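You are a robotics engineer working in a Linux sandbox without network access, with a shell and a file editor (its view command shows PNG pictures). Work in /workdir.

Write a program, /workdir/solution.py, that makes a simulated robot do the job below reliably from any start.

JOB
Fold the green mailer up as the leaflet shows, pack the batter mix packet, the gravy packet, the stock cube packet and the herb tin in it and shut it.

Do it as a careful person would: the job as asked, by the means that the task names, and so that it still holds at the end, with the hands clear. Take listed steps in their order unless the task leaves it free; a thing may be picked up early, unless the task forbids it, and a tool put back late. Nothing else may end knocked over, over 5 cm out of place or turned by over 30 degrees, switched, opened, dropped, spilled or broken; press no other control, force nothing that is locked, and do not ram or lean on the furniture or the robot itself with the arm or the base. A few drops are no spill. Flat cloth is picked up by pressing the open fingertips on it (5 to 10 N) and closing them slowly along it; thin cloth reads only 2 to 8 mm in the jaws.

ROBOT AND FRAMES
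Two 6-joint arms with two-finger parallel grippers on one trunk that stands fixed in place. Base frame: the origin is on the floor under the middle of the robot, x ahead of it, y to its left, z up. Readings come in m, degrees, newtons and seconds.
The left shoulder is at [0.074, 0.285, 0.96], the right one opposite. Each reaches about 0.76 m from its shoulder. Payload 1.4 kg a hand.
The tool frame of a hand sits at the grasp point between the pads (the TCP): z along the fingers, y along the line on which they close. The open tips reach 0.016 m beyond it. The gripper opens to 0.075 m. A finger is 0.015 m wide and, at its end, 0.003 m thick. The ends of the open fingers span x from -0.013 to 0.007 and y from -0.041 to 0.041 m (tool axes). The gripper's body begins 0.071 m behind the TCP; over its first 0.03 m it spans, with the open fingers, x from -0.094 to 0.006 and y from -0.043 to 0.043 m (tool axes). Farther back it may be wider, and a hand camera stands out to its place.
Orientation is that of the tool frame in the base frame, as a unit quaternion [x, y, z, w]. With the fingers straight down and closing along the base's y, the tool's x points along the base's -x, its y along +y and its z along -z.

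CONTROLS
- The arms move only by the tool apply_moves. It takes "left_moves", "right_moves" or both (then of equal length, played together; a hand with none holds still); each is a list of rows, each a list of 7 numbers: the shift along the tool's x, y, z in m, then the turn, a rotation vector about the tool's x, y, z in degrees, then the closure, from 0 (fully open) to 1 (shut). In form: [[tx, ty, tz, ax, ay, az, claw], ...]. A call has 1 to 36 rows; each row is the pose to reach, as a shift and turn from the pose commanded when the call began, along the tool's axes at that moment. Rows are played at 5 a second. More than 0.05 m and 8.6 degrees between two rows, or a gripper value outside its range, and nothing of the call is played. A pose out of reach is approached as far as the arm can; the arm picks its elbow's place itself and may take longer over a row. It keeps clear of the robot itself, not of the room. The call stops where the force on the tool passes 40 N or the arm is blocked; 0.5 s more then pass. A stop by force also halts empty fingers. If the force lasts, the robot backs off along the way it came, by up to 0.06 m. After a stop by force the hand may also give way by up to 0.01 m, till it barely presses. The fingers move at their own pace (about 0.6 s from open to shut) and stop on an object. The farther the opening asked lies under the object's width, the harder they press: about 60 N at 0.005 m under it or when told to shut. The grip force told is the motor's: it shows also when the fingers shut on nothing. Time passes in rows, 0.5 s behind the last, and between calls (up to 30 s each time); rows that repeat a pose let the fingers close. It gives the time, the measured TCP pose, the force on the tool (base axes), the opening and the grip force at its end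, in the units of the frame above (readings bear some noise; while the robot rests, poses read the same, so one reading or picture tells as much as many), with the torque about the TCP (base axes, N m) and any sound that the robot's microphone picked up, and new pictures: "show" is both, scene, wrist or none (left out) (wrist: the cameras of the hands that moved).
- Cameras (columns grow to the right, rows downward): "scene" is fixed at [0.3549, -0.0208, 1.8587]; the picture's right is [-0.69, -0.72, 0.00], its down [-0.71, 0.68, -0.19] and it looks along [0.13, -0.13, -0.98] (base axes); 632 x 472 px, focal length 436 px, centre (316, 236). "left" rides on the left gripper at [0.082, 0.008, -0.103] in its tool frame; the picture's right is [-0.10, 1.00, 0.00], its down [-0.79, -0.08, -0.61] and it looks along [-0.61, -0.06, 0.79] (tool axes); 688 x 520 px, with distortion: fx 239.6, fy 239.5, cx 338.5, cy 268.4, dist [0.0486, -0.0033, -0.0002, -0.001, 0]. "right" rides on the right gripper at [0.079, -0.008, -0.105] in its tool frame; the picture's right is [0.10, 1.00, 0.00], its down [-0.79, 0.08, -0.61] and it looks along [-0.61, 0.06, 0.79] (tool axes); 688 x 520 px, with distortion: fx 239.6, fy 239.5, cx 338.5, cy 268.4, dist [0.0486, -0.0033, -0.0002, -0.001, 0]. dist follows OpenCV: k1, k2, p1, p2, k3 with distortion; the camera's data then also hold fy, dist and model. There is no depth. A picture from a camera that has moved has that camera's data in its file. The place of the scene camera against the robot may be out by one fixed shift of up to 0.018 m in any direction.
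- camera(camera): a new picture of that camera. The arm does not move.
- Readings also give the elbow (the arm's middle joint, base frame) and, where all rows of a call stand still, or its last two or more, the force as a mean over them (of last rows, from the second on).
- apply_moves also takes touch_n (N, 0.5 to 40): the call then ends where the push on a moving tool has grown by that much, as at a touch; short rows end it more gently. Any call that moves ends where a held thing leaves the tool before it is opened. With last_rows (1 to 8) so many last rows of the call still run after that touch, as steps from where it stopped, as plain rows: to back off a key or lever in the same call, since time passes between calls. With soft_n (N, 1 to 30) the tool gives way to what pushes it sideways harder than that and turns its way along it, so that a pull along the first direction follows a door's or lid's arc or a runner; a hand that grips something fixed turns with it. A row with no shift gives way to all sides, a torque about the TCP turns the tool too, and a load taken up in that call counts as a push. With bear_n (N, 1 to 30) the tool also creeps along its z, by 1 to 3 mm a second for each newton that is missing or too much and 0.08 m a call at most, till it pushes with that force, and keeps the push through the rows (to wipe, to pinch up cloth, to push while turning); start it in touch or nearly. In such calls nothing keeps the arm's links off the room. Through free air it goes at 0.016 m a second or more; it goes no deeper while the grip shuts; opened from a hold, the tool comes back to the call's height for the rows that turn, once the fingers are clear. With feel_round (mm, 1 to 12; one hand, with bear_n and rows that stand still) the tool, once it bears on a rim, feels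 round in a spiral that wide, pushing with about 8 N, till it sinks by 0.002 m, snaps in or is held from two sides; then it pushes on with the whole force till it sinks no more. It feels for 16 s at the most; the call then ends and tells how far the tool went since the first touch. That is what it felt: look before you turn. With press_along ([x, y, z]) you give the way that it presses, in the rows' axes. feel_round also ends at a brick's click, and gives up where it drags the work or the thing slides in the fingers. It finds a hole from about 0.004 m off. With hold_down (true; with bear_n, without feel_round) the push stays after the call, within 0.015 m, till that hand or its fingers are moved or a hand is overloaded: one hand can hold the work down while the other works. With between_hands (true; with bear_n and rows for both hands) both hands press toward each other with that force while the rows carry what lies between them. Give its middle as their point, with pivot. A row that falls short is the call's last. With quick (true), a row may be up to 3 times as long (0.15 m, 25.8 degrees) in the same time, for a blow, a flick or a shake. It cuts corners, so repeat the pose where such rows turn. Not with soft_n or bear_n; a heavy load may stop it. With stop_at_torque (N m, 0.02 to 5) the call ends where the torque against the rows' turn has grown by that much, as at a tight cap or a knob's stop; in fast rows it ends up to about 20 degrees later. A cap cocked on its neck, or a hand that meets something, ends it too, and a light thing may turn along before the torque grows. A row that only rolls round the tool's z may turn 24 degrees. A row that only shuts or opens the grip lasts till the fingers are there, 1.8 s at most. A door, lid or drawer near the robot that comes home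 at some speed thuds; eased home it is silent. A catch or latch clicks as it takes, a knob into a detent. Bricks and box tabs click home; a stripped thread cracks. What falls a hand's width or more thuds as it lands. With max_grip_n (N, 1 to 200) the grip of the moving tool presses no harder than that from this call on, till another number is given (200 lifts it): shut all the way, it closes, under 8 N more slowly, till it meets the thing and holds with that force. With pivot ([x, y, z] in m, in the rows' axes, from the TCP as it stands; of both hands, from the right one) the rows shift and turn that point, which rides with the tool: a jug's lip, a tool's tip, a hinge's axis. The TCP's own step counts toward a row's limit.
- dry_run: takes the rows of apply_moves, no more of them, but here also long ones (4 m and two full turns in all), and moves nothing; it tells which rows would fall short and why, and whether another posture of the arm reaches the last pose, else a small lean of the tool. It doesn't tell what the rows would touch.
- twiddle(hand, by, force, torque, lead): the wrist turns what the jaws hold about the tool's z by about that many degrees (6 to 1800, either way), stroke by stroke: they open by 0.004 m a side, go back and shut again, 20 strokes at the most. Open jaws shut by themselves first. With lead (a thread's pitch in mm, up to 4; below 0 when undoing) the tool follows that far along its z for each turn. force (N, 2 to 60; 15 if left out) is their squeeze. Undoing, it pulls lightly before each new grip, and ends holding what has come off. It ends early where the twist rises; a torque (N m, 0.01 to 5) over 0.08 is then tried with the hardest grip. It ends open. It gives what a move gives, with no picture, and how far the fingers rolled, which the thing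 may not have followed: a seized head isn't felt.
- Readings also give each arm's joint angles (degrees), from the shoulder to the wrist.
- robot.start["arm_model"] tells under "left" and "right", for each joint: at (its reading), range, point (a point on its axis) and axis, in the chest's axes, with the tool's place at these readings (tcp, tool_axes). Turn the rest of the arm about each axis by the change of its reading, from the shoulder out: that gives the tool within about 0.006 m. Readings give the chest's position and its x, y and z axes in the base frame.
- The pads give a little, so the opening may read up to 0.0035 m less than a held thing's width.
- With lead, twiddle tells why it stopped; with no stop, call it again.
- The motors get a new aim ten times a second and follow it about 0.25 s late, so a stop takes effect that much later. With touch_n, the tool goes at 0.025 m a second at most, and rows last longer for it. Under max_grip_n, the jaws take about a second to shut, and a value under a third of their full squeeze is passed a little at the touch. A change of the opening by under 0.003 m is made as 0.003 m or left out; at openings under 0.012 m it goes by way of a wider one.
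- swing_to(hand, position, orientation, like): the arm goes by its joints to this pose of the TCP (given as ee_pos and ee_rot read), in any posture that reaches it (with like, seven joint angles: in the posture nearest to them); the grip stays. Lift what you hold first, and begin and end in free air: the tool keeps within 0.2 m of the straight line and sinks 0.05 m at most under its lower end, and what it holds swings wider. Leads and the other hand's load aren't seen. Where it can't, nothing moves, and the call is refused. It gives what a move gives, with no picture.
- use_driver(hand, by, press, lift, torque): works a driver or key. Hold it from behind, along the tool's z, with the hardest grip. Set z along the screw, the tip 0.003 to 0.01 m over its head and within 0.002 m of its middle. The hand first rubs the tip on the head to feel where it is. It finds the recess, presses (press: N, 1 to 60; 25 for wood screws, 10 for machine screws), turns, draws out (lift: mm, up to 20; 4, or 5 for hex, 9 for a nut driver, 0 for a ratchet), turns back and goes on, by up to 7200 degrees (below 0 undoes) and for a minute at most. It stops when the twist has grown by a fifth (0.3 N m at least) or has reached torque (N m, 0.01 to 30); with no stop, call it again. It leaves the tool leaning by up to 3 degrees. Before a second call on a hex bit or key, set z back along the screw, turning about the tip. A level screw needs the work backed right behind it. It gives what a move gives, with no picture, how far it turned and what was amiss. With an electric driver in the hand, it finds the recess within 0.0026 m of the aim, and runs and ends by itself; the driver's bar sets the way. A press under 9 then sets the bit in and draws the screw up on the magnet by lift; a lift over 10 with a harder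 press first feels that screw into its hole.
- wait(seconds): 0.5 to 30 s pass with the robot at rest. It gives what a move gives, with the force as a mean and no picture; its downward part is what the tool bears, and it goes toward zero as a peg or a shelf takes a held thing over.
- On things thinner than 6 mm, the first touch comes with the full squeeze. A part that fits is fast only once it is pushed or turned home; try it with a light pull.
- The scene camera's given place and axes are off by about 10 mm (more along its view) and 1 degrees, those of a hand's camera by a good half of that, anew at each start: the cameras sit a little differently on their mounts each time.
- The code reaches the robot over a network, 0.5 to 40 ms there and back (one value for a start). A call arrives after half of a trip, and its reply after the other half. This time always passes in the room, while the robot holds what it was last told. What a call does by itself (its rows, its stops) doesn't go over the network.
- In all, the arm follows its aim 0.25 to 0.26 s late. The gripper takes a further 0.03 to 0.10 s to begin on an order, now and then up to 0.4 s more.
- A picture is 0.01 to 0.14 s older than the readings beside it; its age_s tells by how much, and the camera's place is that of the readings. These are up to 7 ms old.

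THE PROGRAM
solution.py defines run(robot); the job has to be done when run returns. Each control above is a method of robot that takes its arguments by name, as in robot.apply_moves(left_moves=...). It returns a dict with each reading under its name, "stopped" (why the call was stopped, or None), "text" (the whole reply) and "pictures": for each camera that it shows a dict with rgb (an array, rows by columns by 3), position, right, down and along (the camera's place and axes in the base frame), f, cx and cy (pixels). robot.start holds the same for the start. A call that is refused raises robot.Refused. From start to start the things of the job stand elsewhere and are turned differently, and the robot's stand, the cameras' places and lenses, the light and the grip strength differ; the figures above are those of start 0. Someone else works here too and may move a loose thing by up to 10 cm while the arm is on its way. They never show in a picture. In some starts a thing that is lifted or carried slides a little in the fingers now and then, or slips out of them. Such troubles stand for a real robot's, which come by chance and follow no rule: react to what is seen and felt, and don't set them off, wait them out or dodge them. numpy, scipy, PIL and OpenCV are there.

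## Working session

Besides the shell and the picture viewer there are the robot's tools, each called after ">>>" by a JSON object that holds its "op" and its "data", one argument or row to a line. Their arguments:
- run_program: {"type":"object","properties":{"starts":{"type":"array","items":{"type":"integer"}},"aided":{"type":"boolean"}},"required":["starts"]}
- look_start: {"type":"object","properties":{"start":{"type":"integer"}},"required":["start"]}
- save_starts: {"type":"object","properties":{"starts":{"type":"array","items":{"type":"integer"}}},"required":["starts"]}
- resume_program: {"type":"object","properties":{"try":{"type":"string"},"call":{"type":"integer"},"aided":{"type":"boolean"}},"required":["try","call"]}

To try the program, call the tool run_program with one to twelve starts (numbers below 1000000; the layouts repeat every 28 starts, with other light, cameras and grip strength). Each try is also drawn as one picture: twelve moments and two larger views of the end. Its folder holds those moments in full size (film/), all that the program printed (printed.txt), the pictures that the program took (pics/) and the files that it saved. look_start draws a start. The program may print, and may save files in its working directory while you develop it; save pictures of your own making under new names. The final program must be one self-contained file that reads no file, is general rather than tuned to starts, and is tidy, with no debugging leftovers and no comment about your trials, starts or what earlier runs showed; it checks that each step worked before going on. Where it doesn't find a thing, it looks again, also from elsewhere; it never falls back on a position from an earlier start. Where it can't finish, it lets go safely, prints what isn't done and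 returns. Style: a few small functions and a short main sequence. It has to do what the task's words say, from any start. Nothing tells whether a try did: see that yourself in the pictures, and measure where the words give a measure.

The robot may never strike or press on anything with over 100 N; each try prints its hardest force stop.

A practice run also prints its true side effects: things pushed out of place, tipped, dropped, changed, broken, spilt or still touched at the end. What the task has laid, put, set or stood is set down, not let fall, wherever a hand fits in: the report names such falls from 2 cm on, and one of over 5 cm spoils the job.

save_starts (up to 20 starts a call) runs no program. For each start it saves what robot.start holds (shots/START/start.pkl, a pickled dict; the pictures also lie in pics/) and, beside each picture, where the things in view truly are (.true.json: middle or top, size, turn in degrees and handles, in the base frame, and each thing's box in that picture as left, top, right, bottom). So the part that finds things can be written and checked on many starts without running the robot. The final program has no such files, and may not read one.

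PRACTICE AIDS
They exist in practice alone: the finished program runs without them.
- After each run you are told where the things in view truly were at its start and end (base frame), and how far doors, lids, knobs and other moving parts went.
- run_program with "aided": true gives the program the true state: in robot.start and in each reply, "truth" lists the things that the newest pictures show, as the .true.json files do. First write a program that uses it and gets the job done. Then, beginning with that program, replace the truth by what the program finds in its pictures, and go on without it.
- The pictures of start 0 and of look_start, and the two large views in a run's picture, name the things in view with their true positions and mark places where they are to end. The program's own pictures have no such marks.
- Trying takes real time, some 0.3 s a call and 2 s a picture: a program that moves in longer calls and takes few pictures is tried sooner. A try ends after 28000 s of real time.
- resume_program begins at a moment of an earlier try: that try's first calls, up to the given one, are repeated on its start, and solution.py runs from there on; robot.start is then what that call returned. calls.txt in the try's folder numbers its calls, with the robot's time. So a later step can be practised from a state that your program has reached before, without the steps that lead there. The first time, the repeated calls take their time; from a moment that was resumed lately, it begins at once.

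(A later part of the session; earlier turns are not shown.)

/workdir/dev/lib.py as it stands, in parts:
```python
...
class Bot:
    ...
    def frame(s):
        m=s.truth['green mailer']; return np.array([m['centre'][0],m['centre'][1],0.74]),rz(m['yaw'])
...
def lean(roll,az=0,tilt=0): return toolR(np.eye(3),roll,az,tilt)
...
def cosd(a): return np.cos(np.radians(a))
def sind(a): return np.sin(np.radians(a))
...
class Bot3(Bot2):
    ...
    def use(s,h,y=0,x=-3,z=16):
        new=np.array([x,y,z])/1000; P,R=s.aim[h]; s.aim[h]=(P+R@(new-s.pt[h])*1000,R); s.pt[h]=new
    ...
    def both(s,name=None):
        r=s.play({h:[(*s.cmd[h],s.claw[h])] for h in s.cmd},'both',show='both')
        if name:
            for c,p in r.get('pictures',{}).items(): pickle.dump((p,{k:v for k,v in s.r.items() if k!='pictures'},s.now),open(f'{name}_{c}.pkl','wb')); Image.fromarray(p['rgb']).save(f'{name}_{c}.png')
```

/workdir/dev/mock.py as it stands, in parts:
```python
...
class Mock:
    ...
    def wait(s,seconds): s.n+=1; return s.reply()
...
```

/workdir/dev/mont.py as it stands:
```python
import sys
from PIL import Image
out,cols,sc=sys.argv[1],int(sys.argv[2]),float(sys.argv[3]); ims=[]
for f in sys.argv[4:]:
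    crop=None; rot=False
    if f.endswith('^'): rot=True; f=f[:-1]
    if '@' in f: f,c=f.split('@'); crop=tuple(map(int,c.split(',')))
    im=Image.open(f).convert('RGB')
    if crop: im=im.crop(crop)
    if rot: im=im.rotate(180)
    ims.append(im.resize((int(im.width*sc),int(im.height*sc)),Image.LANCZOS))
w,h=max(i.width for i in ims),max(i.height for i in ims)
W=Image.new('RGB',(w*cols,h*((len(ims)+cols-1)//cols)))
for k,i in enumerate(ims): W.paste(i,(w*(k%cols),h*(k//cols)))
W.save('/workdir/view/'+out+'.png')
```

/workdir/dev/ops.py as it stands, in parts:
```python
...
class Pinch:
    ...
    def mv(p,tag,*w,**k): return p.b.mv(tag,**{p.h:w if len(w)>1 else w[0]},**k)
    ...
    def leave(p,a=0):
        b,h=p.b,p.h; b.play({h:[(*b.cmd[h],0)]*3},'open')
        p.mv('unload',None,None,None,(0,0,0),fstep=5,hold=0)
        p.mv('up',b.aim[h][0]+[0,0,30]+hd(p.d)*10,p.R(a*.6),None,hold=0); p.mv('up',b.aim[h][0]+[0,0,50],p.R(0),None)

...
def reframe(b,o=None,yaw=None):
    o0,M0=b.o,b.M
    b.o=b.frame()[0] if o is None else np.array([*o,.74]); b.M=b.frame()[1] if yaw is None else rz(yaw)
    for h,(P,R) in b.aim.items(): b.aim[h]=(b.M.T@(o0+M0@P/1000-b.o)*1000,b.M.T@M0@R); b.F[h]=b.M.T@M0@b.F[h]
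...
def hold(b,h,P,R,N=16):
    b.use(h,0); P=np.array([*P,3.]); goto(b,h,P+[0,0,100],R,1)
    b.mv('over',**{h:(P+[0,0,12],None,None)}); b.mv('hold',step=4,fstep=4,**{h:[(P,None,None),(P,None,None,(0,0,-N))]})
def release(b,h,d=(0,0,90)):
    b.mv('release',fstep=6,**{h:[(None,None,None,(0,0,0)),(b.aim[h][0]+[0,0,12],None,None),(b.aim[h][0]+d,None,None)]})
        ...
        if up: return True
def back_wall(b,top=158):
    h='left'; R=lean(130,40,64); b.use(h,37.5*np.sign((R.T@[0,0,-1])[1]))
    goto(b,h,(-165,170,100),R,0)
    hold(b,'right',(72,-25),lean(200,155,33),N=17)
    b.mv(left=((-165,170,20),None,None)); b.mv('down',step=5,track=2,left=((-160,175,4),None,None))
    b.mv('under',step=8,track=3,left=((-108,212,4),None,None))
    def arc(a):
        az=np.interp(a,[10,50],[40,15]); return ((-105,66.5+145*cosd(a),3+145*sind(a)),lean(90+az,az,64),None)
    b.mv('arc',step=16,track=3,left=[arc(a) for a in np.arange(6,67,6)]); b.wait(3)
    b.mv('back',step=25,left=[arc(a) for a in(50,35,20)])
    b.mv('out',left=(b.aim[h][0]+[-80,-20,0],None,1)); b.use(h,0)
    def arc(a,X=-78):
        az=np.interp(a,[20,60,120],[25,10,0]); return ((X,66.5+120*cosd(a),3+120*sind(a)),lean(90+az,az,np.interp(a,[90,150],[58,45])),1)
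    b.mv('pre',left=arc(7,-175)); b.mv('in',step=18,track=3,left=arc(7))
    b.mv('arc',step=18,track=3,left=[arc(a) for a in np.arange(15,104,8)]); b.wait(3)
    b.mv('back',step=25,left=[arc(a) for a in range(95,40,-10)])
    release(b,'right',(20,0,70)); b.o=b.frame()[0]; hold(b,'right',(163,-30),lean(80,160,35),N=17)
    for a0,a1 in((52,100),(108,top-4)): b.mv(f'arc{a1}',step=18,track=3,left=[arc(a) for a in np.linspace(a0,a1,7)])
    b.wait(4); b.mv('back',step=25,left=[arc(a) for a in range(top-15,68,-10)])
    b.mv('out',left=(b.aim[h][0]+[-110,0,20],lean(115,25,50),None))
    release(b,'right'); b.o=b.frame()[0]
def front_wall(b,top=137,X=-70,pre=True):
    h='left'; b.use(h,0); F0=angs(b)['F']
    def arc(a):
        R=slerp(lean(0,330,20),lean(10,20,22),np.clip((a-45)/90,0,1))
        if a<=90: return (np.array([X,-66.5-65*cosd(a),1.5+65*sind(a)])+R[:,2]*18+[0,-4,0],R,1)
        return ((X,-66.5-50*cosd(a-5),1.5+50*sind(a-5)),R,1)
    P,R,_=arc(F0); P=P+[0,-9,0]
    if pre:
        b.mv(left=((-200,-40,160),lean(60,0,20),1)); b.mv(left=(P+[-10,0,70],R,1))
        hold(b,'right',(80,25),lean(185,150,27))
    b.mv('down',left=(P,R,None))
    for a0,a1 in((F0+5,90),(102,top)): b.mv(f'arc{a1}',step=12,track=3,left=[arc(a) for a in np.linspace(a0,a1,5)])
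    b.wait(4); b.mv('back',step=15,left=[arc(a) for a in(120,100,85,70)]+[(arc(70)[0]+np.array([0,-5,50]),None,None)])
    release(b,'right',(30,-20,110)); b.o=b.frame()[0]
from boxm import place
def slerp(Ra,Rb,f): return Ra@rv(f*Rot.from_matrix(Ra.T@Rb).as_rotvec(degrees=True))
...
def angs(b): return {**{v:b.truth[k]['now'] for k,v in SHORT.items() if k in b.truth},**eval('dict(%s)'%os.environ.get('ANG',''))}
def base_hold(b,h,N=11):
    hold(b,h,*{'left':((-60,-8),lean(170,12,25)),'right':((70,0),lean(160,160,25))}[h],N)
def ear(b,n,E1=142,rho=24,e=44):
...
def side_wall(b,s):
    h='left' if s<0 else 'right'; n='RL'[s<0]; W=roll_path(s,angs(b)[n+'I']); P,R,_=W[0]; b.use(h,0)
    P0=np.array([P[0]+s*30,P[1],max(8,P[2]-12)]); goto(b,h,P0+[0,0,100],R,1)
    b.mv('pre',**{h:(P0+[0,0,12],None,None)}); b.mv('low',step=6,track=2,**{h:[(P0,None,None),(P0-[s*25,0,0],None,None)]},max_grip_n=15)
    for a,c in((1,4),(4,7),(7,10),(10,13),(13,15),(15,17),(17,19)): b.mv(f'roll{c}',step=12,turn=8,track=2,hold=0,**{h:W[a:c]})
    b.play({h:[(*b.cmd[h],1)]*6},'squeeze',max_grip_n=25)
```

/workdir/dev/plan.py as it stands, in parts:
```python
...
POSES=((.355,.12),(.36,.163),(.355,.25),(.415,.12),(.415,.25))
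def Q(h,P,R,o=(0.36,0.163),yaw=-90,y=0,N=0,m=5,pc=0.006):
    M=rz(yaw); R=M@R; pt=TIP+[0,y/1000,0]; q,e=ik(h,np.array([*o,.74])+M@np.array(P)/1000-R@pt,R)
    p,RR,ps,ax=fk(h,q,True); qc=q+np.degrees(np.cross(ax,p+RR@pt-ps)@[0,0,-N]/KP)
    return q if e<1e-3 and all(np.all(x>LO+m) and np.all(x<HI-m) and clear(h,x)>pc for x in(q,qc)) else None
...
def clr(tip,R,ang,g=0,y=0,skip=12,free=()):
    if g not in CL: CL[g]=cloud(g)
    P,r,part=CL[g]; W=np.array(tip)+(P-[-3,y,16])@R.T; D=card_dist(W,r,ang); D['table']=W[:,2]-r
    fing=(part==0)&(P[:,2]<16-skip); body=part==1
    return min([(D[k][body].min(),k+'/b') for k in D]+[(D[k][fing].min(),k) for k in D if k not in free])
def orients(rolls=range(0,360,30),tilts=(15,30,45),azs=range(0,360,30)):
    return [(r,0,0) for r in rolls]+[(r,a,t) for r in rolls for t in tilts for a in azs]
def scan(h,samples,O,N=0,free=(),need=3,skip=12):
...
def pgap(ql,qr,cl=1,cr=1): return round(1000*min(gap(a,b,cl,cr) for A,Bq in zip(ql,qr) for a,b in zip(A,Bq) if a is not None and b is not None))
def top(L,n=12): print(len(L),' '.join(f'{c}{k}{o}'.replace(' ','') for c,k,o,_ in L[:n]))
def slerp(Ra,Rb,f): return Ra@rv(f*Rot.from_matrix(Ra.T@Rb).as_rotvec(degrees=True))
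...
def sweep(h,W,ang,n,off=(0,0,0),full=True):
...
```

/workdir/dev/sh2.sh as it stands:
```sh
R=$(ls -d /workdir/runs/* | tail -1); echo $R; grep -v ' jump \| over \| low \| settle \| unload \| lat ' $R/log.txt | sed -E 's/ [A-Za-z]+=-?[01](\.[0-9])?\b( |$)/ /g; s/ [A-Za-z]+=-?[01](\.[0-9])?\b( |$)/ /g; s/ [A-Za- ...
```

```bash
cd /workdir; cat > /tmp/s1.py <<'E'
import sys; sys.path.insert(0,'/workdir/dev')
from plan import *
for h in('left','right'):
  for roll in(0,180):
    for X in(-70,-40,30,60,85):
        out=[]
        for xl in(-30,-20,-10,0,10,20,30):
            R0=rv(hd(-90)*xl)@lean(roll) if 0 else rv(np.array([0,-1,0])*xl)@lean(roll); best=[]
            for p in POSES:
                a=-1
                for rot in(0,20,30,40,45,50,55,60):
                    R=rv(np.array([-1,0,0])*rot)@R0
                    if Q(h,(X,-64 if rot else -98,3),R,o=p,N=12,m=3) is None: break
                    a=rot
                best.append(a)
            R=rv(np.array([-1,0,0])*50)@R0; c=clr((X,-64,3),R,dict(F=140,LI=30,RI=30,LW=25),g=3,free=('F','base','table'))
            if min(best)>=40: out.append((xl,min(best),round(c[0]),c[1]))
        print(h,roll,X,out)
E
python3 /tmp/s1.py | sed 's/np.float64//g'
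```

```text
left 0 -70 [(0, 40, 23, 'base/b'), (10, 40, 14, 'LFe'), (20, 40, 2, 'LFe')]
left 0 -40 [(10, 40, 21, 'F/b'), (20, 40, 13, 'LFe/b'), (30, 40, -2, 'LFe/b')]
left 0 30 [(20, 40, 1, 'F/b'), (30, 40, -21, 'F/b')]
left 0 60 [(20, 40, 1, 'F/b'), (30, 45, -21, 'F/b')]
left 0 85 [(20, 40, 0, 'RFe'), (30, 45, -21, 'F/b')]
left 180 -70 [(0, 40, 0, 'LFe'), (10, 40, 0, 'LFe'), (20, 40, 0, 'LFe'), (30, 40, -11, 'table/b')]
left 180 -40 [(10, 40, 0, 'LFe'), (20, 40, -1, 'LFe/b'), (30, 40, -11, 'table/b')]
left 180 30 []
left 180 60 []
left 180 85 []
right 0 -70 []
right 0 -40 []
right 0 30 []
right 0 60 []
right 0 85 []
right 180 -70 []
right 180 -40 []
right 180 30 []
right 180 60 []
right 180 85 []
```

```bash
cd /workdir; cat > /tmp/s1.py <<'E'
import sys; sys.path.insert(0,'/workdir/dev')
from plan import *
A0=dict(F=60,LI=65,RI=28,LW=25)
def fp(X,o0,o1):
    W=[]
    for a in np.linspace(52,138,9):
        R=slerp(lean(*o0),lean(*o1),(a-52)/86)
        W.append((np.array([X,-66.5-65*cosd(a),1.5+65*sind(a)])+R[:,2]*14+[0,-4,0] if a<85 else np.array([X,-66.5-54*cosd(a-4),1.5+54*sind(a-4)]),R))
    return [(W[0][0]+[0,0,60],W[0][1])]+W
paths={}
for X,o0,o1 in((-30,(0,90,8),(0,90,10)),(-30,(0,90,8),(0,60,20)),(-30,(180,90,8),(180,60,20)),(-30,(0,45,12),(0,45,25))):
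    W=fp(X,o0,o1); print(o0,o1,*sweep('left',W,A0,'F'))
    paths[o0,o1]=[[Q('left',*w,o=p,m=-5,pc=-1) for w in W[1::2]] for p in POSES]
for X,Y in((0,30),(25,30),(50,30)):
    S=[((X,Y,3),dict(A0,F=f)) for f in(60,140)]; out=[]
    for c,k,o,qs in scan('right',S,orients(rolls=range(40,260,20),tilts=(20,30,40),azs=range(170,280,20)),N=18,free=('base',),need=5,skip=14):
        H=[[q[0]]*5 for q in qs]; g=[pgap(p,H) for p in paths.values()]; out.append((max(g),c,k,o,g))
    for o in sorted(out)[::-1][:5]: print(X,Y,o)
print('B holder'); A1=dict(A0,F=80)
for X,Y in((72,-25),(85,-30),(85,-15)):
  S=[((X,Y,3),dict(A1,B=B)) for B in (0,90,106)]
  top(scan('right',S,orients(rolls=range(0,360,20),tilts=(20,30,40),azs=range(140,210,15)),N=16,free=('base',),need=4,skip=14),10)
print('holder on O')
for Y in(-30,-10):
  S=[((163,Y,3),dict(A1,B=B)) for B in range(60,141,20)]
  top(scan('right',S,orients(rolls=range(0,360,20),tilts=(30,38,45),azs=range(140,230,20)),N=17,free=('RO','RT'),need=5,skip=14),12)
E
python3 /tmp/s1.py | sed 's/np.float64//g'
```

```text
(0, 90, 8) (0, 90, 10) [60, 60, 60, 60, 67, 83, 100, 118, 137] 2 (41, 'base', 98) []
(0, 90, 8) (0, 60, 20) [60, 60, 60, 60, 67, 83, 100, 118, 138] 2 (40, 'base', 98) []
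(180, 90, 8) (180, 60, 20) [60, 60, 60, 60, 67, 83, 100, 118, 138] 2 (39, 'base', 98) [(0, 0), (0, 1), (0, 2), (0, 4), (0, 5), (0, 7), (3, 0), (3, 1), (3, 2), (3, 4)]
(0, 45, 12) (0, 45, 25) [60, 60, 60, 60, 69, 84, 102, 121, 138] 2 (39, 'base', 98) []
0 30 (19, 6, 'F/b', (40, 170, 40), [-2, -1, 19, -1])
0 30 (11, 6, 'F/b', (200, 170, 40), [-37, -11, 11, -1])
0 30 (8, 8, 'F/b', (60, 170, 40), [-3, -3, 8, 0])
0 30 (7, 6, 'F/b', (220, 170, 40), [-36, -13, 7, 2])
25 30 (72, 12, 'table', (100, 170, 40), [25, 47, 72, 53])
25 30 (61, 13, 'table', (80, 170, 40), [23, 24, 61, 42])
25 30 (46, 11, 'table', (240, 190, 40), [-1, 3, 46, -2])
25 30 (34, 6, 'F/b', (200, 170, 40), [-24, -1, 34, 2])
25 30 (30, 11, 'table', (180, 170, 40), [-14, 7, 30, -2])
50 30 (93, 12, 'table', (100, 170, 40), [38, 51, 93, 57])
50 30 (77, 11, 'table', (120, 170, 40), [16, 25, 77, 35])
50 30 (75, 13, 'table', (80, 170, 40), [36, 45, 75, 61])
50 30 (53, 8, 'F', (220, 170, 40), [-5, 5, 53, 4])
50 30 (51, 11, 'table', (240, 190, 40), [1, 4, 51, 17])
B holder
13 11RW/b(200,185,30) 11F(220,185,30) 10F/b(180,155,20) 8F/b(180,140,20) 8F(200,155,20) 8Tuck/b(200,170,20) 8RFe/b(220,185,40) 7RFe/b(180,170,30) 6F(100,140,40) 6Lid/b(160,140,20)
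18 14RFe/b(180,155,20) 13RO(200,185,30) 11F(200,170,20) 10RFe(180,140,20) 9RFe/b(180,170,30) 8F(160,140,20) 8RFe(160,155,30) 7F(220,185,30) 7RBe/b(240,200,30) 6RFe/b(180,155,30)
14 13F/b(200,155,20) 13RO(200,170,30) 10F(220,170,20) 9F/b(180,140,20) 8F/b(200,140,20) 8F(220,170,30) 8RW/b(240,185,30) 8RFe/b(240,185,40) 6Lid/b(180,170,30) 5RFe/b(40,155,30)
holder on O
31 11RI(80,180,30) 11RW/b(100,200,30) 10RW/b(100,180,30) 10RI(100,180,38) 9RI(80,200,30) 9RI(80,140,45) 9RI(80,160,45) 9RI(100,160,38) 8RI(80,180,38) 8RW/b(100,140,38) 8RI(100,140,45) 8RW/b(120,180,38)
33 13RI(80,160,30) 12RI(100,180,30) 11RI(80,180,30) 11RI(80,140,38) 11RI(80,160,38) 10RI(60,140,38) 10RI(100,180,38) 9RI(60,160,30) 9RI(80,200,30) 9RI(80,160,45) 9RW/b(100,140,38) 9RI(100,160,38)
```

```bash
cd /workdir; python3 - <<'E'
s=open('dev/ops.py').read()
a=s.index('def front_wall'); c=s.index('from boxm import place')
s=s[:a]+'''def front_wall(b,top=139,X=-30):
    h='left'; b.use(h,0); F0=angs(b)['F']
    def arc(a,f=0):
        R=slerp(lean(0,50,13),lean(0,45,25),np.clip((a-55)/80,0,1)); F=f*np.array([0,sind(a),cosd(a)])
        if a<=85: return (np.array([X,-66.5-65*cosd(a),1.5+65*sind(a)])+R[:,2]*13+[0,-4,0],R,1,F)
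        return ((X,-66.5-54*cosd(a-4),1.5+54*sind(a-4)),R,1,F)
    P,R,_,_=arc(F0); P=P+[0,-10,0]
    b.mv(left=(P+[-10,0,60],R,1))
    hold(b,'right',(28,30),lean(100,170,40),N=18)
    b.mv('down',left=(P,R,None))
    for a0,a1 in((F0+3,85),(95,110),(118,top)): b.mv(f'arc{a1}',step=12,track=2,cap=5,left=[arc(a,np.interp(a,[F0,100,140],[0,3,5])) for a in np.linspace(a0,a1,4)])
    b.wait(4); b.mv('back',step=15,fstep=3,left=[arc(a) for a in(120,100,85,70)]+[(arc(70)[0]+np.array([0,-5,50]),None,None)])
    release(b,'right',(30,-20,110)); b.o=b.frame()[0]
'''+s[c:]
s=s.replace("hold(b,'right',(72,-25),lean(200,155,33),N=17)","hold(b,'right',(85,-25),lean(200,178,28),N=17)").replace("hold(b,'right',(163,-30),lean(80,160,35),N=17)","hold(b,'right',(163,-25),lean(100,180,34),N=17)").replace("def back_wall(b,top=158)","def back_wall(b,top=143)")
open('dev/ops.py','w').write(s)
E
cat > solution.py <<'E'
import sys,time; sys.path.insert(0,'/workdir/dev')
from ops import *
@guard
def run(robot):
    b=Bot3(robot,'/workdir/runs/040_start21/st/118.pkl'); h='left'
    p=Pinch(b,h,(-40,-61),-90,0,12); p.N,p.grip=16,11
    b.wait(4); p.leave(22); b.o=b.frame()[0]; b.both()
    front_wall(b); b.mv(left=((-60,-20,160),None,0)); b.both('s1')
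    back_wall(b); reframe(b); b.both('s2')
E
ANG=F=62,B=78,RI=22 python3 dev/mock.py 21 /workdir/runs/040_start21/st/r118.pkl; grep -n -A1 '!\|EXC' /tmp/mock/log.txt | cut -c1-100| head -30
```

```text
mock done 73 calls 80 s
12:   PLATFORM! left [ -28. -109.   46.] 0.008
13:   PLATFORM! left [ -28. -109.   46.] 0.008
14-#130 down | l(-29 -134.8 79.6) e(-1 -26 33) r(-8 3 2) F(1 -4 19) g0 | M(0 0 1 y0 t0) F=108.4 RFe=
```

>>> {"op": "resume_program", "data": {
  "try": "040_start21",
  "call": 118,
  "aided": true
}}

```text
start 21: the program ran to its end; ended at 319 s after 73 calls; force stops 0; side effects: none; picture: runs/046_start21/film.png
truly, at the start (base frame, m): green mailer middle [0.414, 0.092, 0.741], turned -101.0 degrees; batter mix packet middle [0.533, -0.244, 0.755], turned -33.0 degrees; green mailer inside top [0.418, 0.091, 0.743], turned -101.0 degrees; gravy packet middle [0.489, -0.304, 0.754], turned -38.0 degrees; stock cube packet middle [0.445, -0.363, 0.753], turned -34.0 degrees; herb tin middle [0.401, -0.423, 0.754], turned -39.0 degrees; green mailer right front ear middle [0.291, -0.021, 0.741], turned to -0.0 degrees (shut 90.0, open 0.0); green mailer front wall middle [0.317, 0.112, 0.741], turned to 0.0 degrees (shut 90.0, open 0.0); green mailer right outer wall middle [0.386, -0.046, 0.741], turned to 0.0 degrees (shut 90.0, open 0.0); green mailer right wall top middle [0.378, -0.081, 0.741], turned to 0.0 degrees (shut 90.0, open 0.0); green mailer right inner wall middle [0.371, -0.116, 0.741], turned to 0.0 degrees (shut 90.0, open 0.0); green mailer right back ear middle [0.483, -0.06, 0.741], turned to 0.0 degrees (shut 90.0, open 0.0); small steel tray middle [0.469, -0.331, 0.746], turned -36.0 degrees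; green mailer left front ear middle [0.345, 0.243, 0.741], turned to -0.0 degrees (shut 90.0, open 0.0); green mailer back wall middle [0.511, 0.072, 0.741], turned to -0.0 degrees (shut 90.0, open 0.0); green mailer left outer wall middle [0.442, 0.23, 0.741], turned to 0.0 degrees (shut 90.0, open 0.0)
truly, at the end (base frame, m): green mailer middle [0.341, 0.164, 0.742], turned -83.0 degrees; batter mix packet middle [0.533, -0.244, 0.755], turned -33.0 degrees; green mailer inside top [0.345, 0.164, 0.743], turned -83.0 degrees; gravy packet middle [0.489, -0.304, 0.754], turned -38.0 degrees; stock cube packet middle [0.445, -0.363, 0.753], turned -34.0 degrees; herb tin middle [0.401, -0.423, 0.754], turned -39.0 degrees; green mailer left lid wing middle [0.419, 0.293, 0.87], turned to 24.9 degrees (shut 90.0, open 0.0); green mailer right front ear middle [0.286, 0.021, 0.772], turned to -0.6 degrees (shut 90.0, open 0.0); green mailer right inner wall middle [0.367, -0.045, 0.754], turned to 21.8 degrees (shut 90.0, open 0.0); green mailer right wall top middle [0.363, -0.012, 0.742], turned to 0.4 degrees (shut 90.0, open 0.0); green mailer right outer wall middle [0.358, 0.024, 0.742], turned to -0.0 degrees (shut 90.0, open 0.0); green mailer left back ear middle [0.4, 0.307, 0.771], turned to -0.7 degrees (shut 90.0, open 0.0); green mailer right back ear middle [0.433, 0.039, 0.771], turned to -1.4 degrees (shut 90.0, open 0.0); green mailer right lid wing middle [0.458, 0.056, 0.868], turned to 0.3 degrees (shut 90.0, open 0.0); green mailer left inner wall middle [0.317, 0.357, 0.77], turned to 62.2 degrees (shut 90.0, open 0.0); green mailer left wall top middle [0.319, 0.339, 0.742], turned to 0.5 degrees (shut 90.0, open 0.0)
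truly, parts that move: green mailer right front ear turns from 90 (shut) to 0 (open) degrees: -0 at the start, -11.1 to 0.2 on the way, -0.6 at the end; green mailer front wall turns from 90 (shut) to 0 (open) degrees: 0 at the start, 0 to 140.3 on the way, 81.1 at the end; green mailer right outer wall turns from 90 (shut) to 0 (open) degrees: 0 at the start, 0 to 2 on the way, -0 at the end; green mailer right wall top turns from 90 (shut) to 0 (open) degrees: 0 at the start, -0.6 to 0.4 on the way, 0.4 at the end; green mailer right inner wall turns from 90 (shut) to 0 (open) degrees: 0 at the start, 0 to 21.8 on the way, 21.8 at the end; green mailer right back ear turns from 90 (shut) to 0 (open) degrees: 0 at the start, -1.4 to 1.2 on the way, -1.4 at the end; green mailer left front ear turns from 90 (shut) to 0 (open) degrees: -0 at the start, -11.1 to -0 on the way, -0.7 at the end; green mailer back wall turns from 90 (shut) to 0 (open) degrees: -0 at the start, -0 to 112.1 on the way, 77.9 at the end
```

```bash
cd /workdir; dev/sh2.sh 80 | sed 's/| r(55[^|]*//; s/LI=6[0-9.]* //; s/RI=21.8//'
```

```text
/workdir/runs/046_start21
#119 wait | l(-37 -44.5 3.5) e(3 16 2) F(0 -2 19) g3 | M(0 0 2 y0 t0) F=108.8  
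#120 open | l(-37 -74.1 15.5) e(3 -13 14) F(0 -4 30) g73 | M(-0 1 2 y0 t0) F=60.9  
#122 up | l(-40 -72.5 33.5) e(0 -1 1) F(0 2 1) g75 | M(-0 1 2 y0 t0) F=60.9  
#123 up | l(-38 -68.5 81.9) e(2 3 0) F(0 2 0) g75 | M(-0 1 2 y0 t0) F=60.9  
#124 both | l(-39 -70.0 81.6) e(1 1 0) F(0 1 -1) g75 | M(0 0 2 y0 t0) F=60.9  
#125  | l(-36 -106.7 106.6) e(2 3 1) F(0 1 0) g44 | M(0 0 2 y0 t0) F=60.9  
#127 goto | r(32 26.5 103.5) e(4 -4 0) F(1 -1 0) g0 | M(0 0 2 y0 t0) F=60.9   
#129 hold | r(31 25.0 -1.5) e(3 -5 -5) F(0 0 20) g0 | M(0 0 1 y0 t0) F=60.9   
   PLATFORM! left [ -28. -110.   46.] 0.009
   PLATFORM! left [ -28. -110.   46.] 0.009
#130 down | l(-30 -110.1 44.1) e(-2 0 -2) F(0 0 1) g0 | M(0 0 1 y0 t0) F=60.9   
#133 arc85 | l(-28 -72.8 52.5) e(0 1 -1) F(0 -2 0) g0 | M(0 0 1 y0 t0) F=86   
#136 arc110 | l(-29 -52.3 54.4) e(1 -1 1) F(0 -4 1) g0 | M(0 0 1 y0 t0) F=108.1   
#139 arc139 | l(-30 -27.0 40.8) e(0 1 1) F(2 -6 7) g0 | M(0 0 1 y0 t0) F=140 LFe=-10.1 RFe=-10.1  
#140 wait | l(-30 -27.0 40.7) e(0 1 1) F(-1 -5 5) g0 | r(31 25.0 -1.6) e(3 -5 -5) F(1 1 20) g0 | M(0 0 1 y0 t0) F=140.3 LFe=-11.1 RFe=-11.1  
#141 back | l(-29 -95.9 97.8) e(-2 -1 -2) F(0 1 -1) g0 | M(0 0 1 y0 t0) F=81.2   
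#142 release | M(0 0 1 y0 t0) F=81.2   
#143  | l(-60 -20.5 156.7) e(0 -1 -3) F(0 -1 0) g75 | M(0 0 1 y0 t0) F=81.2   
#144 both | l(-61 -22.3 156.2) e(-1 -2 -4) F(1 -1 0) g75 | M(0 0 1 y0 t0) F=81.2   
#146 goto | l(-170 164.9 99.8) e(-5 -5 0) F(1 -1 0) g75 | M(0 0 1 y0 t0) F=81.2 LW=22.4   
#148 goto | r(80 -23.4 94.6) e(-5 2 -8) F(-2 1 -1) g0 | M(0 0 1 y0 t0) F=81.2 LW=22.4   
#150 hold | r(89 -32.1 3.4) e(4 -7 0) F(2 -1 23) g0 | M(0 0 1 y0 t0) F=81.2 LW=22.4   
#151  | l(-168 163.6 13.6) e(-3 -6 -6) F(1 -1 0) g75 | M(0 0 1 y0 t0) F=81.2 LW=22.4   
#154 down | l(-162 178.9 4.6) e(-2 4 1) F(1 -1 1) g75 | M(0 0 1 y0 t0) F=81.2 LW=22.4   
#157 under | l(-109 212.4 2.7) e(-1 0 -1) F(1 -3 2) g75 | M(0 0 1 y0 t0) F=81.2 LW=25.1   
#161 arc | l(-104 125.2 145.4) e(1 0 10) F(-3 4 -1) g75 | M(0 0 5 y0 t2) F=81.2 B=60.4 Lid=8.3 LW=41.4   
#162 wait | l(-104 124.9 145.6) e(1 -1 10) F(-4 3 -2) g75 | r(89 -32.1 3.7) e(4 -7 1) F(2 -2 25) g0 | M(0 0 5 y0 t2) F=81.2 B=60.6 Lid=8.1 LW=41.3   
#163 back | l(-108 204.9 55.7) e(-3 2 3) F(-1 0 -1) g75 | M(0 0 1 y0 t0) F=81.2 LW=23.6   
#164 out | l(-186 182.1 51.6) e(-1 -1 -1) F(2 -2 0) g51 | M(0 0 1 y0 t0) F=81.2 B=27.1 LW=23.6   
#165 pre | l(-176 184.6 16.2) e(-1 -1 -1) F(2 -2 0) g27 | M(0 0 1 y0 t0) F=81.2 B=27.1 LW=23.6   
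#168 in | l(-83 186.2 16.9) e(-5 1 -1) F(-3 1 0) g0 | M(-0 1 1 y0 t0) F=81.2 B=24.1 LW=47.1   
#173 arc | l(-76 45.1 128.2) e(2 6 8) F(-3 4 1) g0 | M(-3 -7 1 y4 t0) F=81.1 LW=24.8   
#174 wait | l(-76 44.6 128.1) e(2 5 8) F(-4 5 2) g0 | r(88 -32.8 3.0) e(3 -8 0) F(2 -2 24) g0 | M(-3 -7 1 y4 t0) F=81.1 LW=24.8   
#175 back | l(-82 152.5 89.1) e(-4 1 1) F(0 1 0) g0 | M(-3 -7 1 y4 t0) F=81.1 B=60.1 Lid=2.2 LW=25.7   
#176 release | r(103 -24.8 71.7) e(-2 0 -1) F(-2 0 -1) g0 | M(-3 -8 2 y4 t0) B=59.5 Lid=2.1 LW=25.6   
#178 goto | r(164 -20.2 95.1) e(1 5 -8) F(-1 2 -1) g0 | M(1 -1 1 y4 t0) B=59.2 Lid=2 LW=25.6   
#180 hold | r(167 -25.8 -0.1) e(4 -1 -3) F(0 2 18) g0 | M(1 -1 2 y5 t0) B=59 Lid=2 LW=25.6   
#183 arc100 | l(-77 44.2 123.6) e(1 -1 2) F(-1 2 0) g0 | M(-1 -9 2 y7 t0) B=95.2 Lid=3.1 LW=24.9   
#186 arc139 | l(-77 -26.1 82.9) e(1 -2 1) F(-1 3 1) g0 | M(-1 -9 2 y7 t0) Lid=4.7 LW=24.9   
#187 wait | l(-77 -25.8 82.2) e(1 -2 0) F(0 1 1) g0 | r(166 -26.6 -0.1) e(3 -2 -3) F(-1 1 19) g0 | M(-1 -9 2 y7 t0) Lid=4.7 LW=24.9   
#188 back | l(-78 88.0 118.1) e(0 -3 -2) F(1 -2 1) g0 | M(-1 -9 2 y7 t0) B=77.9 LW=24.9   
#189 out | l(-190 90.7 138.0) e(-2 -1 -2) F(-1 1 -1) g0 | M(-1 -9 2 y7 t0) F=81.1 LW=24.9   
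#190 release | r(164 -24.2 92.4) e(1 1 -1) F(0 -1 0) g0 | M(-1 -9 2 y7 t0) LW=24.9   
#191 both | l(-175 122.9 137.9) e(0 8 -2) F(-1 2 -1) g0 | r(162 -36.6 92.2) e(3 9 -1) F(0 0 -1) g0 | M(0 0 2 y0 t0) LW=24.9   
```

```bash
cd /workdir; cat > solution.py <<'E'
import sys,time; sys.path.insert(0,'/workdir/dev')
from ops import *
@guard
def run(robot):
    b=Bot3(robot,'/workdir/runs/046_start21/st/191.pkl'); h='left'
    b.mv(left=((-170,-10,170),lean(140,12,35),1),right=((200,-40,150),lean(160,170,35),1)); b.both('s1')
    base_hold(b,'left'); ear(b,'RFe'); ear(b,'RBe'); b.mv(right=((220,-20,150),lean(90,180,35),1)); b.both('s2')
    side_wall(b,1); b.both('s3')
E
ANG=F=81,B=78,RI=22 python3 dev/mock.py 21 /workdir/runs/046_start21/st/r191.pkl; grep -n -A1 '!\|EXC' /tmp/mock/log.txt | cut -c1-100| head -10
```

```text
mock done 49 calls 55 s
```

>>> {"op": "resume_program", "data": {
  "try": "046_start21",
  "call": 191,
  "aided": true
}}

```text
start 21: the program ran to its end; ended at 389 s after 49 calls; force stops 0; side effects: kit box is still touched; picture: runs/047_start21/film.png
truly, at the start (base frame, m): green mailer middle [0.414, 0.092, 0.741], turned -101.0 degrees; batter mix packet middle [0.533, -0.244, 0.755], turned -33.0 degrees; green mailer inside top [0.418, 0.091, 0.743], turned -101.0 degrees; gravy packet middle [0.489, -0.304, 0.754], turned -38.0 degrees; stock cube packet middle [0.445, -0.363, 0.753], turned -34.0 degrees; herb tin middle [0.401, -0.423, 0.754], turned -39.0 degrees; green mailer right front ear middle [0.291, -0.021, 0.741], turned to -0.0 degrees (shut 90.0, open 0.0); green mailer front wall middle [0.317, 0.112, 0.741], turned to 0.0 degrees (shut 90.0, open 0.0); green mailer right outer wall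 middle [0.386, -0.046, 0.741], turned to 0.0 degrees (shut 90.0, open 0.0); green mailer right wall top middle [0.378, -0.081, 0.741], turned to 0.0 degrees (shut 90.0, open 0.0); green mailer right inner wall middle [0.371, -0.116, 0.741], turned to 0.0 degrees (shut 90.0, open 0.0); green mailer right back ear middle [0.483, -0.06, 0.741], turned to 0.0 degrees (shut 90.0, open 0.0); small steel tray middle [0.469, -0.331, 0.746], turned -36.0 degrees; green mailer left front ear middle [0.345, 0.243, 0.741], turned to -0.0 degrees (shut 90.0, open 0.0); green mailer back wall middle [0.511, 0.072, 0.741], turned to -0.0 degrees (shut 90.0, open 0.0); green mailer left outer wall middle [0.442, 0.23, 0.741], turned to 0.0 degrees (shut 90.0, open 0.0)
truly, at the end (base frame, m): green mailer middle [0.359, 0.166, 0.741], turned -75.0 degrees; batter mix packet middle [0.533, -0.244, 0.755], turned -33.0 degrees; green mailer inside top [0.363, 0.167, 0.743], turned -75.0 degrees; gravy packet middle [0.489, -0.304, 0.754], turned -38.0 degrees; stock cube packet middle [0.445, -0.363, 0.753], turned -34.0 degrees; herb tin middle [0.401, -0.423, 0.754], turned -39.0 degrees; green mailer right front ear middle [0.325, 0.018, 0.772], turned to 1.4 degrees (shut 90.0, open 0.0); green mailer right outer wall middle [0.395, 0.03, 0.742], turned to 0.1 degrees (shut 90.0, open 0.0); green mailer left outer wall middle [0.323, 0.303, 0.742], turned to 0.5 degrees (shut 90.0, open 0.0); green mailer right wall top middle [0.404, -0.005, 0.742], turned to -1.1 degrees (shut 90.0, open 0.0); green mailer left front ear middle [0.256, 0.279, 0.772], turned to -0.7 degrees (shut 90.0, open 0.0); green mailer front wall middle [0.29, 0.148, 0.773], turned to 81.2 degrees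 (shut 90.0, open 0.0); green mailer left wall top middle [0.314, 0.337, 0.742], turned to 0.5 degrees (shut 90.0, open 0.0); green mailer left back ear middle [0.401, 0.317, 0.77], turned to -0.6 degrees (shut 90.0, open 0.0); green mailer back wall middle [0.435, 0.186, 0.772], turned to 68.1 degrees (shut 90.0, open 0.0); green mailer right inner wall middle [0.412, -0.036, 0.755], turned to 25.5 degrees (shut 90.0, open 0.0)
truly, parts that move: green mailer right front ear turns from 90 (shut) to 0 (open) degrees: -0 at the start, -11.1 to 13.4 on the way, 1.4 at the end; green mailer front wall turns from 90 (shut) to 0 (open) degrees: 0 at the start, 0 to 140.3 on the way, 81.2 at the end; green mailer right outer wall turns from 90 (shut) to 0 (open) degrees: 0 at the start, -1.9 to 2 on the way, 0.1 at the end; green mailer right wall top turns from 90 (shut) to 0 (open) degrees: 0 at the start, -1.1 to 11.5 on the way, -1.1 at the end; green mailer right inner wall turns from 90 (shut) to 0 (open) degrees: 0 at the start, 0 to 49 on the way, 25.5 at the end; green mailer right back ear turns from 90 (shut) to 0 (open) degrees: 0 at the start, -2.8 to 1.2 on the way, -1.3 at the end; green mailer left front ear turns from 90 (shut) to 0 (open) degrees: -0 at the start, -11.1 to -0 on the way, -0.7 at the end; green mailer back wall turns from 90 (shut) to 0 (open) degrees: -0 at the start, -0 to 112.1 on the way, 68.1 at the end
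```

```bash
cd /workdir; dev/sh2.sh 80 | sed 's/| r(55[^|]*//; s/LI=6[0-9.]* //; s/RI=21.8//'; R=$(ls -d runs/* | tail -1); python3 dev/mont.py a 2 1 $R/s{2,3}_right.png^
```

```text
/workdir/runs/047_start21
#192  | l(-169 -9.0 169.2) e(1 1 -1) F(0 1 -1) g0 | r(199 -38.8 150.4) e(-1 1 0) F(0 2 0) g0 | M(0 0 2 y0 t0) LW=24.9   
#193 both | l(-169 -9.6 169.3) e(1 0 -1) F(-1 2 0) g0 | r(199 -38.7 150.3) e(-1 1 0) F(-2 2 0) g0 | M(0 0 2 y0 t0) LW=24.9   
#194 goto | l(-59 -8.5 104.1) e(1 -1 1) F(0 1 1) g0 | M(0 0 2 y0 t0) F=81.1 B=73 LW=24.9   
#196 hold | l(-59 -10.0 6.4) e(1 -2 3) F(-5 -1 22) g0 | M(2 1 1 y0 t0) F=81 B=72.4 LW=24.9   
#197 goto | r(182 -99.0 108.1) e(1 -3 -2) F(-1 1 0) g0 | M(2 1 1 y0 t0) F=81 B=72.4   
#198 pre | r(144 -100.2 18.0) e(3 -4 -3) F(1 -1 1) g0 | M(2 1 1 y0 t0) F=81 B=72.4   
#201 ear90 | r(122 -39.8 24.8) e(19 -13 -7) F(6 -5 4) g0 | M(0 12 2 y5 t0) F=106 B=71 RFe=11.4   
#203 ear | r(69 -38.4 31.9) e(-4 1 2) F(3 -4 2) g0 | M(-0 16 2 y7 t0) F=104.5 B=70.6 RFe=8.9  
#204 wait | l(-60 -2.0 6.5) e(0 6 3) F(-1 -1 17) g0 | r(66 -37.2 32.9) e(-8 2 3) F(3 -4 2) g0 | M(0 17 2 y7 t0) F=104.6 B=70.6 RFe=7.9  
#205 back | r(147 -29.6 99.6) e(-3 1 0) F(0 -1 0) g0 | M(0 17 1 y7 t0) F=81.4 B=70.5  
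#207 goto | r(199 101.5 96.2) e(5 2 1) F(1 -2 0) g0 | M(0 17 1 y7 t0) F=81.3 B=70.5   
#208 pre | r(142 91.1 11.6) e(2 -8 -4) F(2 -3 1) g0 | M(0 17 1 y7 t0) F=81.3 B=69 RBe=-2.8   
#211 ear90 | r(101 32.9 39.8) e(-2 0 1) F(-1 1 0) g0 | M(0 17 1 y7 t0) F=81.2   
#213 ear | r(75 48.9 34.6) e(1 4 0) F(2 -2 1) g0 | M(0 17 1 y7 t0) F=81.2 B=68.1  
#214 wait | l(-60 -1.7 6.5) e(0 6 4) F(-2 -1 18) g0 | r(76 49.6 33.9) e(2 4 -1) F(2 0 0) g0 | M(0 17 1 y7 t0) F=81.2 B=68.1  
#215 back | r(148 25.4 102.4) e(-4 4 1) F(0 2 0) g0 | M(0 17 1 y7 t0) F=81.2 B=68.1   
#216  | r(221 -20.1 146.2) e(1 0 -4) F(0 -2 -1) g0 | M(0 17 1 y7 t0) F=81.2 B=68.1 LW=24.8   
#217 both | l(-60 -1.8 6.5) e(0 6 3) F(-2 -1 17) g0 | r(221 -22.0 146.0) e(1 -2 -4) F(0 0 -1) g0 | M(0 17 1 y7 t0) F=81.2 B=68.1 LW=24.8   
#218 goto | r(256 -14.4 107.3) e(3 0 -1) F(0 0 1) g0 | M(0 17 1 y7 t0) F=81.2 B=68.1   
#219 pre | r(255 -18.2 18.8) e(2 -4 -1) F(-1 1 1) g0 | M(0 17 1 y7 t0) F=81.2 B=68.1   
#227 roll4 | r(186 -15.2 82.1) e(-5 -1 3) F(0 1 -1) g0 | M(0 18 1 y8 t0) F=81.2 B=68.1 RI=25.5  
#230 roll7 | r(142 -12.6 105.9) e(0 1 4) F(0 -2 1) g27 | M(0 18 1 y8 t0) F=81.2 B=68.1  
#233 roll10 | r(92 -14.8 86.6) e(0 -2 -1) F(2 -2 0) g55 | M(0 18 1 y8 t0) F=81.2 B=68.1  
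#235 roll13 | r(86 -7.0 57.2) e(-1 5 4) F(1 0 1) g63 | M(0 18 1 y8 t0) F=81.2 B=68.1  
#236 roll15 | r(87 -13.6 36.1) e(-3 0 -2) F(2 -2 1) g54 | M(0 18 1 y8 t0) F=81.2 B=68.1  
#237 roll17 | r(99 -13.3 27.7) e(2 0 1) F(2 -2 0) g36 | M(0 18 1 y8 t0) F=81.2 B=68.1 RI=25.5  
#238 roll19 | r(110 -12.6 21.5) e(3 1 1) F(2 -1 0) g18 | M(0 18 1 y8 t0) F=81.2 B=68.1 RI=25.5  
#239 squeeze | r(110 -12.5 21.6) e(2 1 1) F(2 -1 1) g0 | M(0 18 1 y8 t0) F=81.2 B=68.1 RI=25.5  
#240 both | l(-60 -1.5 6.5) e(0 6 4) F(-2 0 17) g0 | r(110 -12.5 21.6) e(2 1 1) F(1 -1 0) g0 | M(0 18 1 y8 t0) F=81.2 B=68.1 RI=25.5  
```

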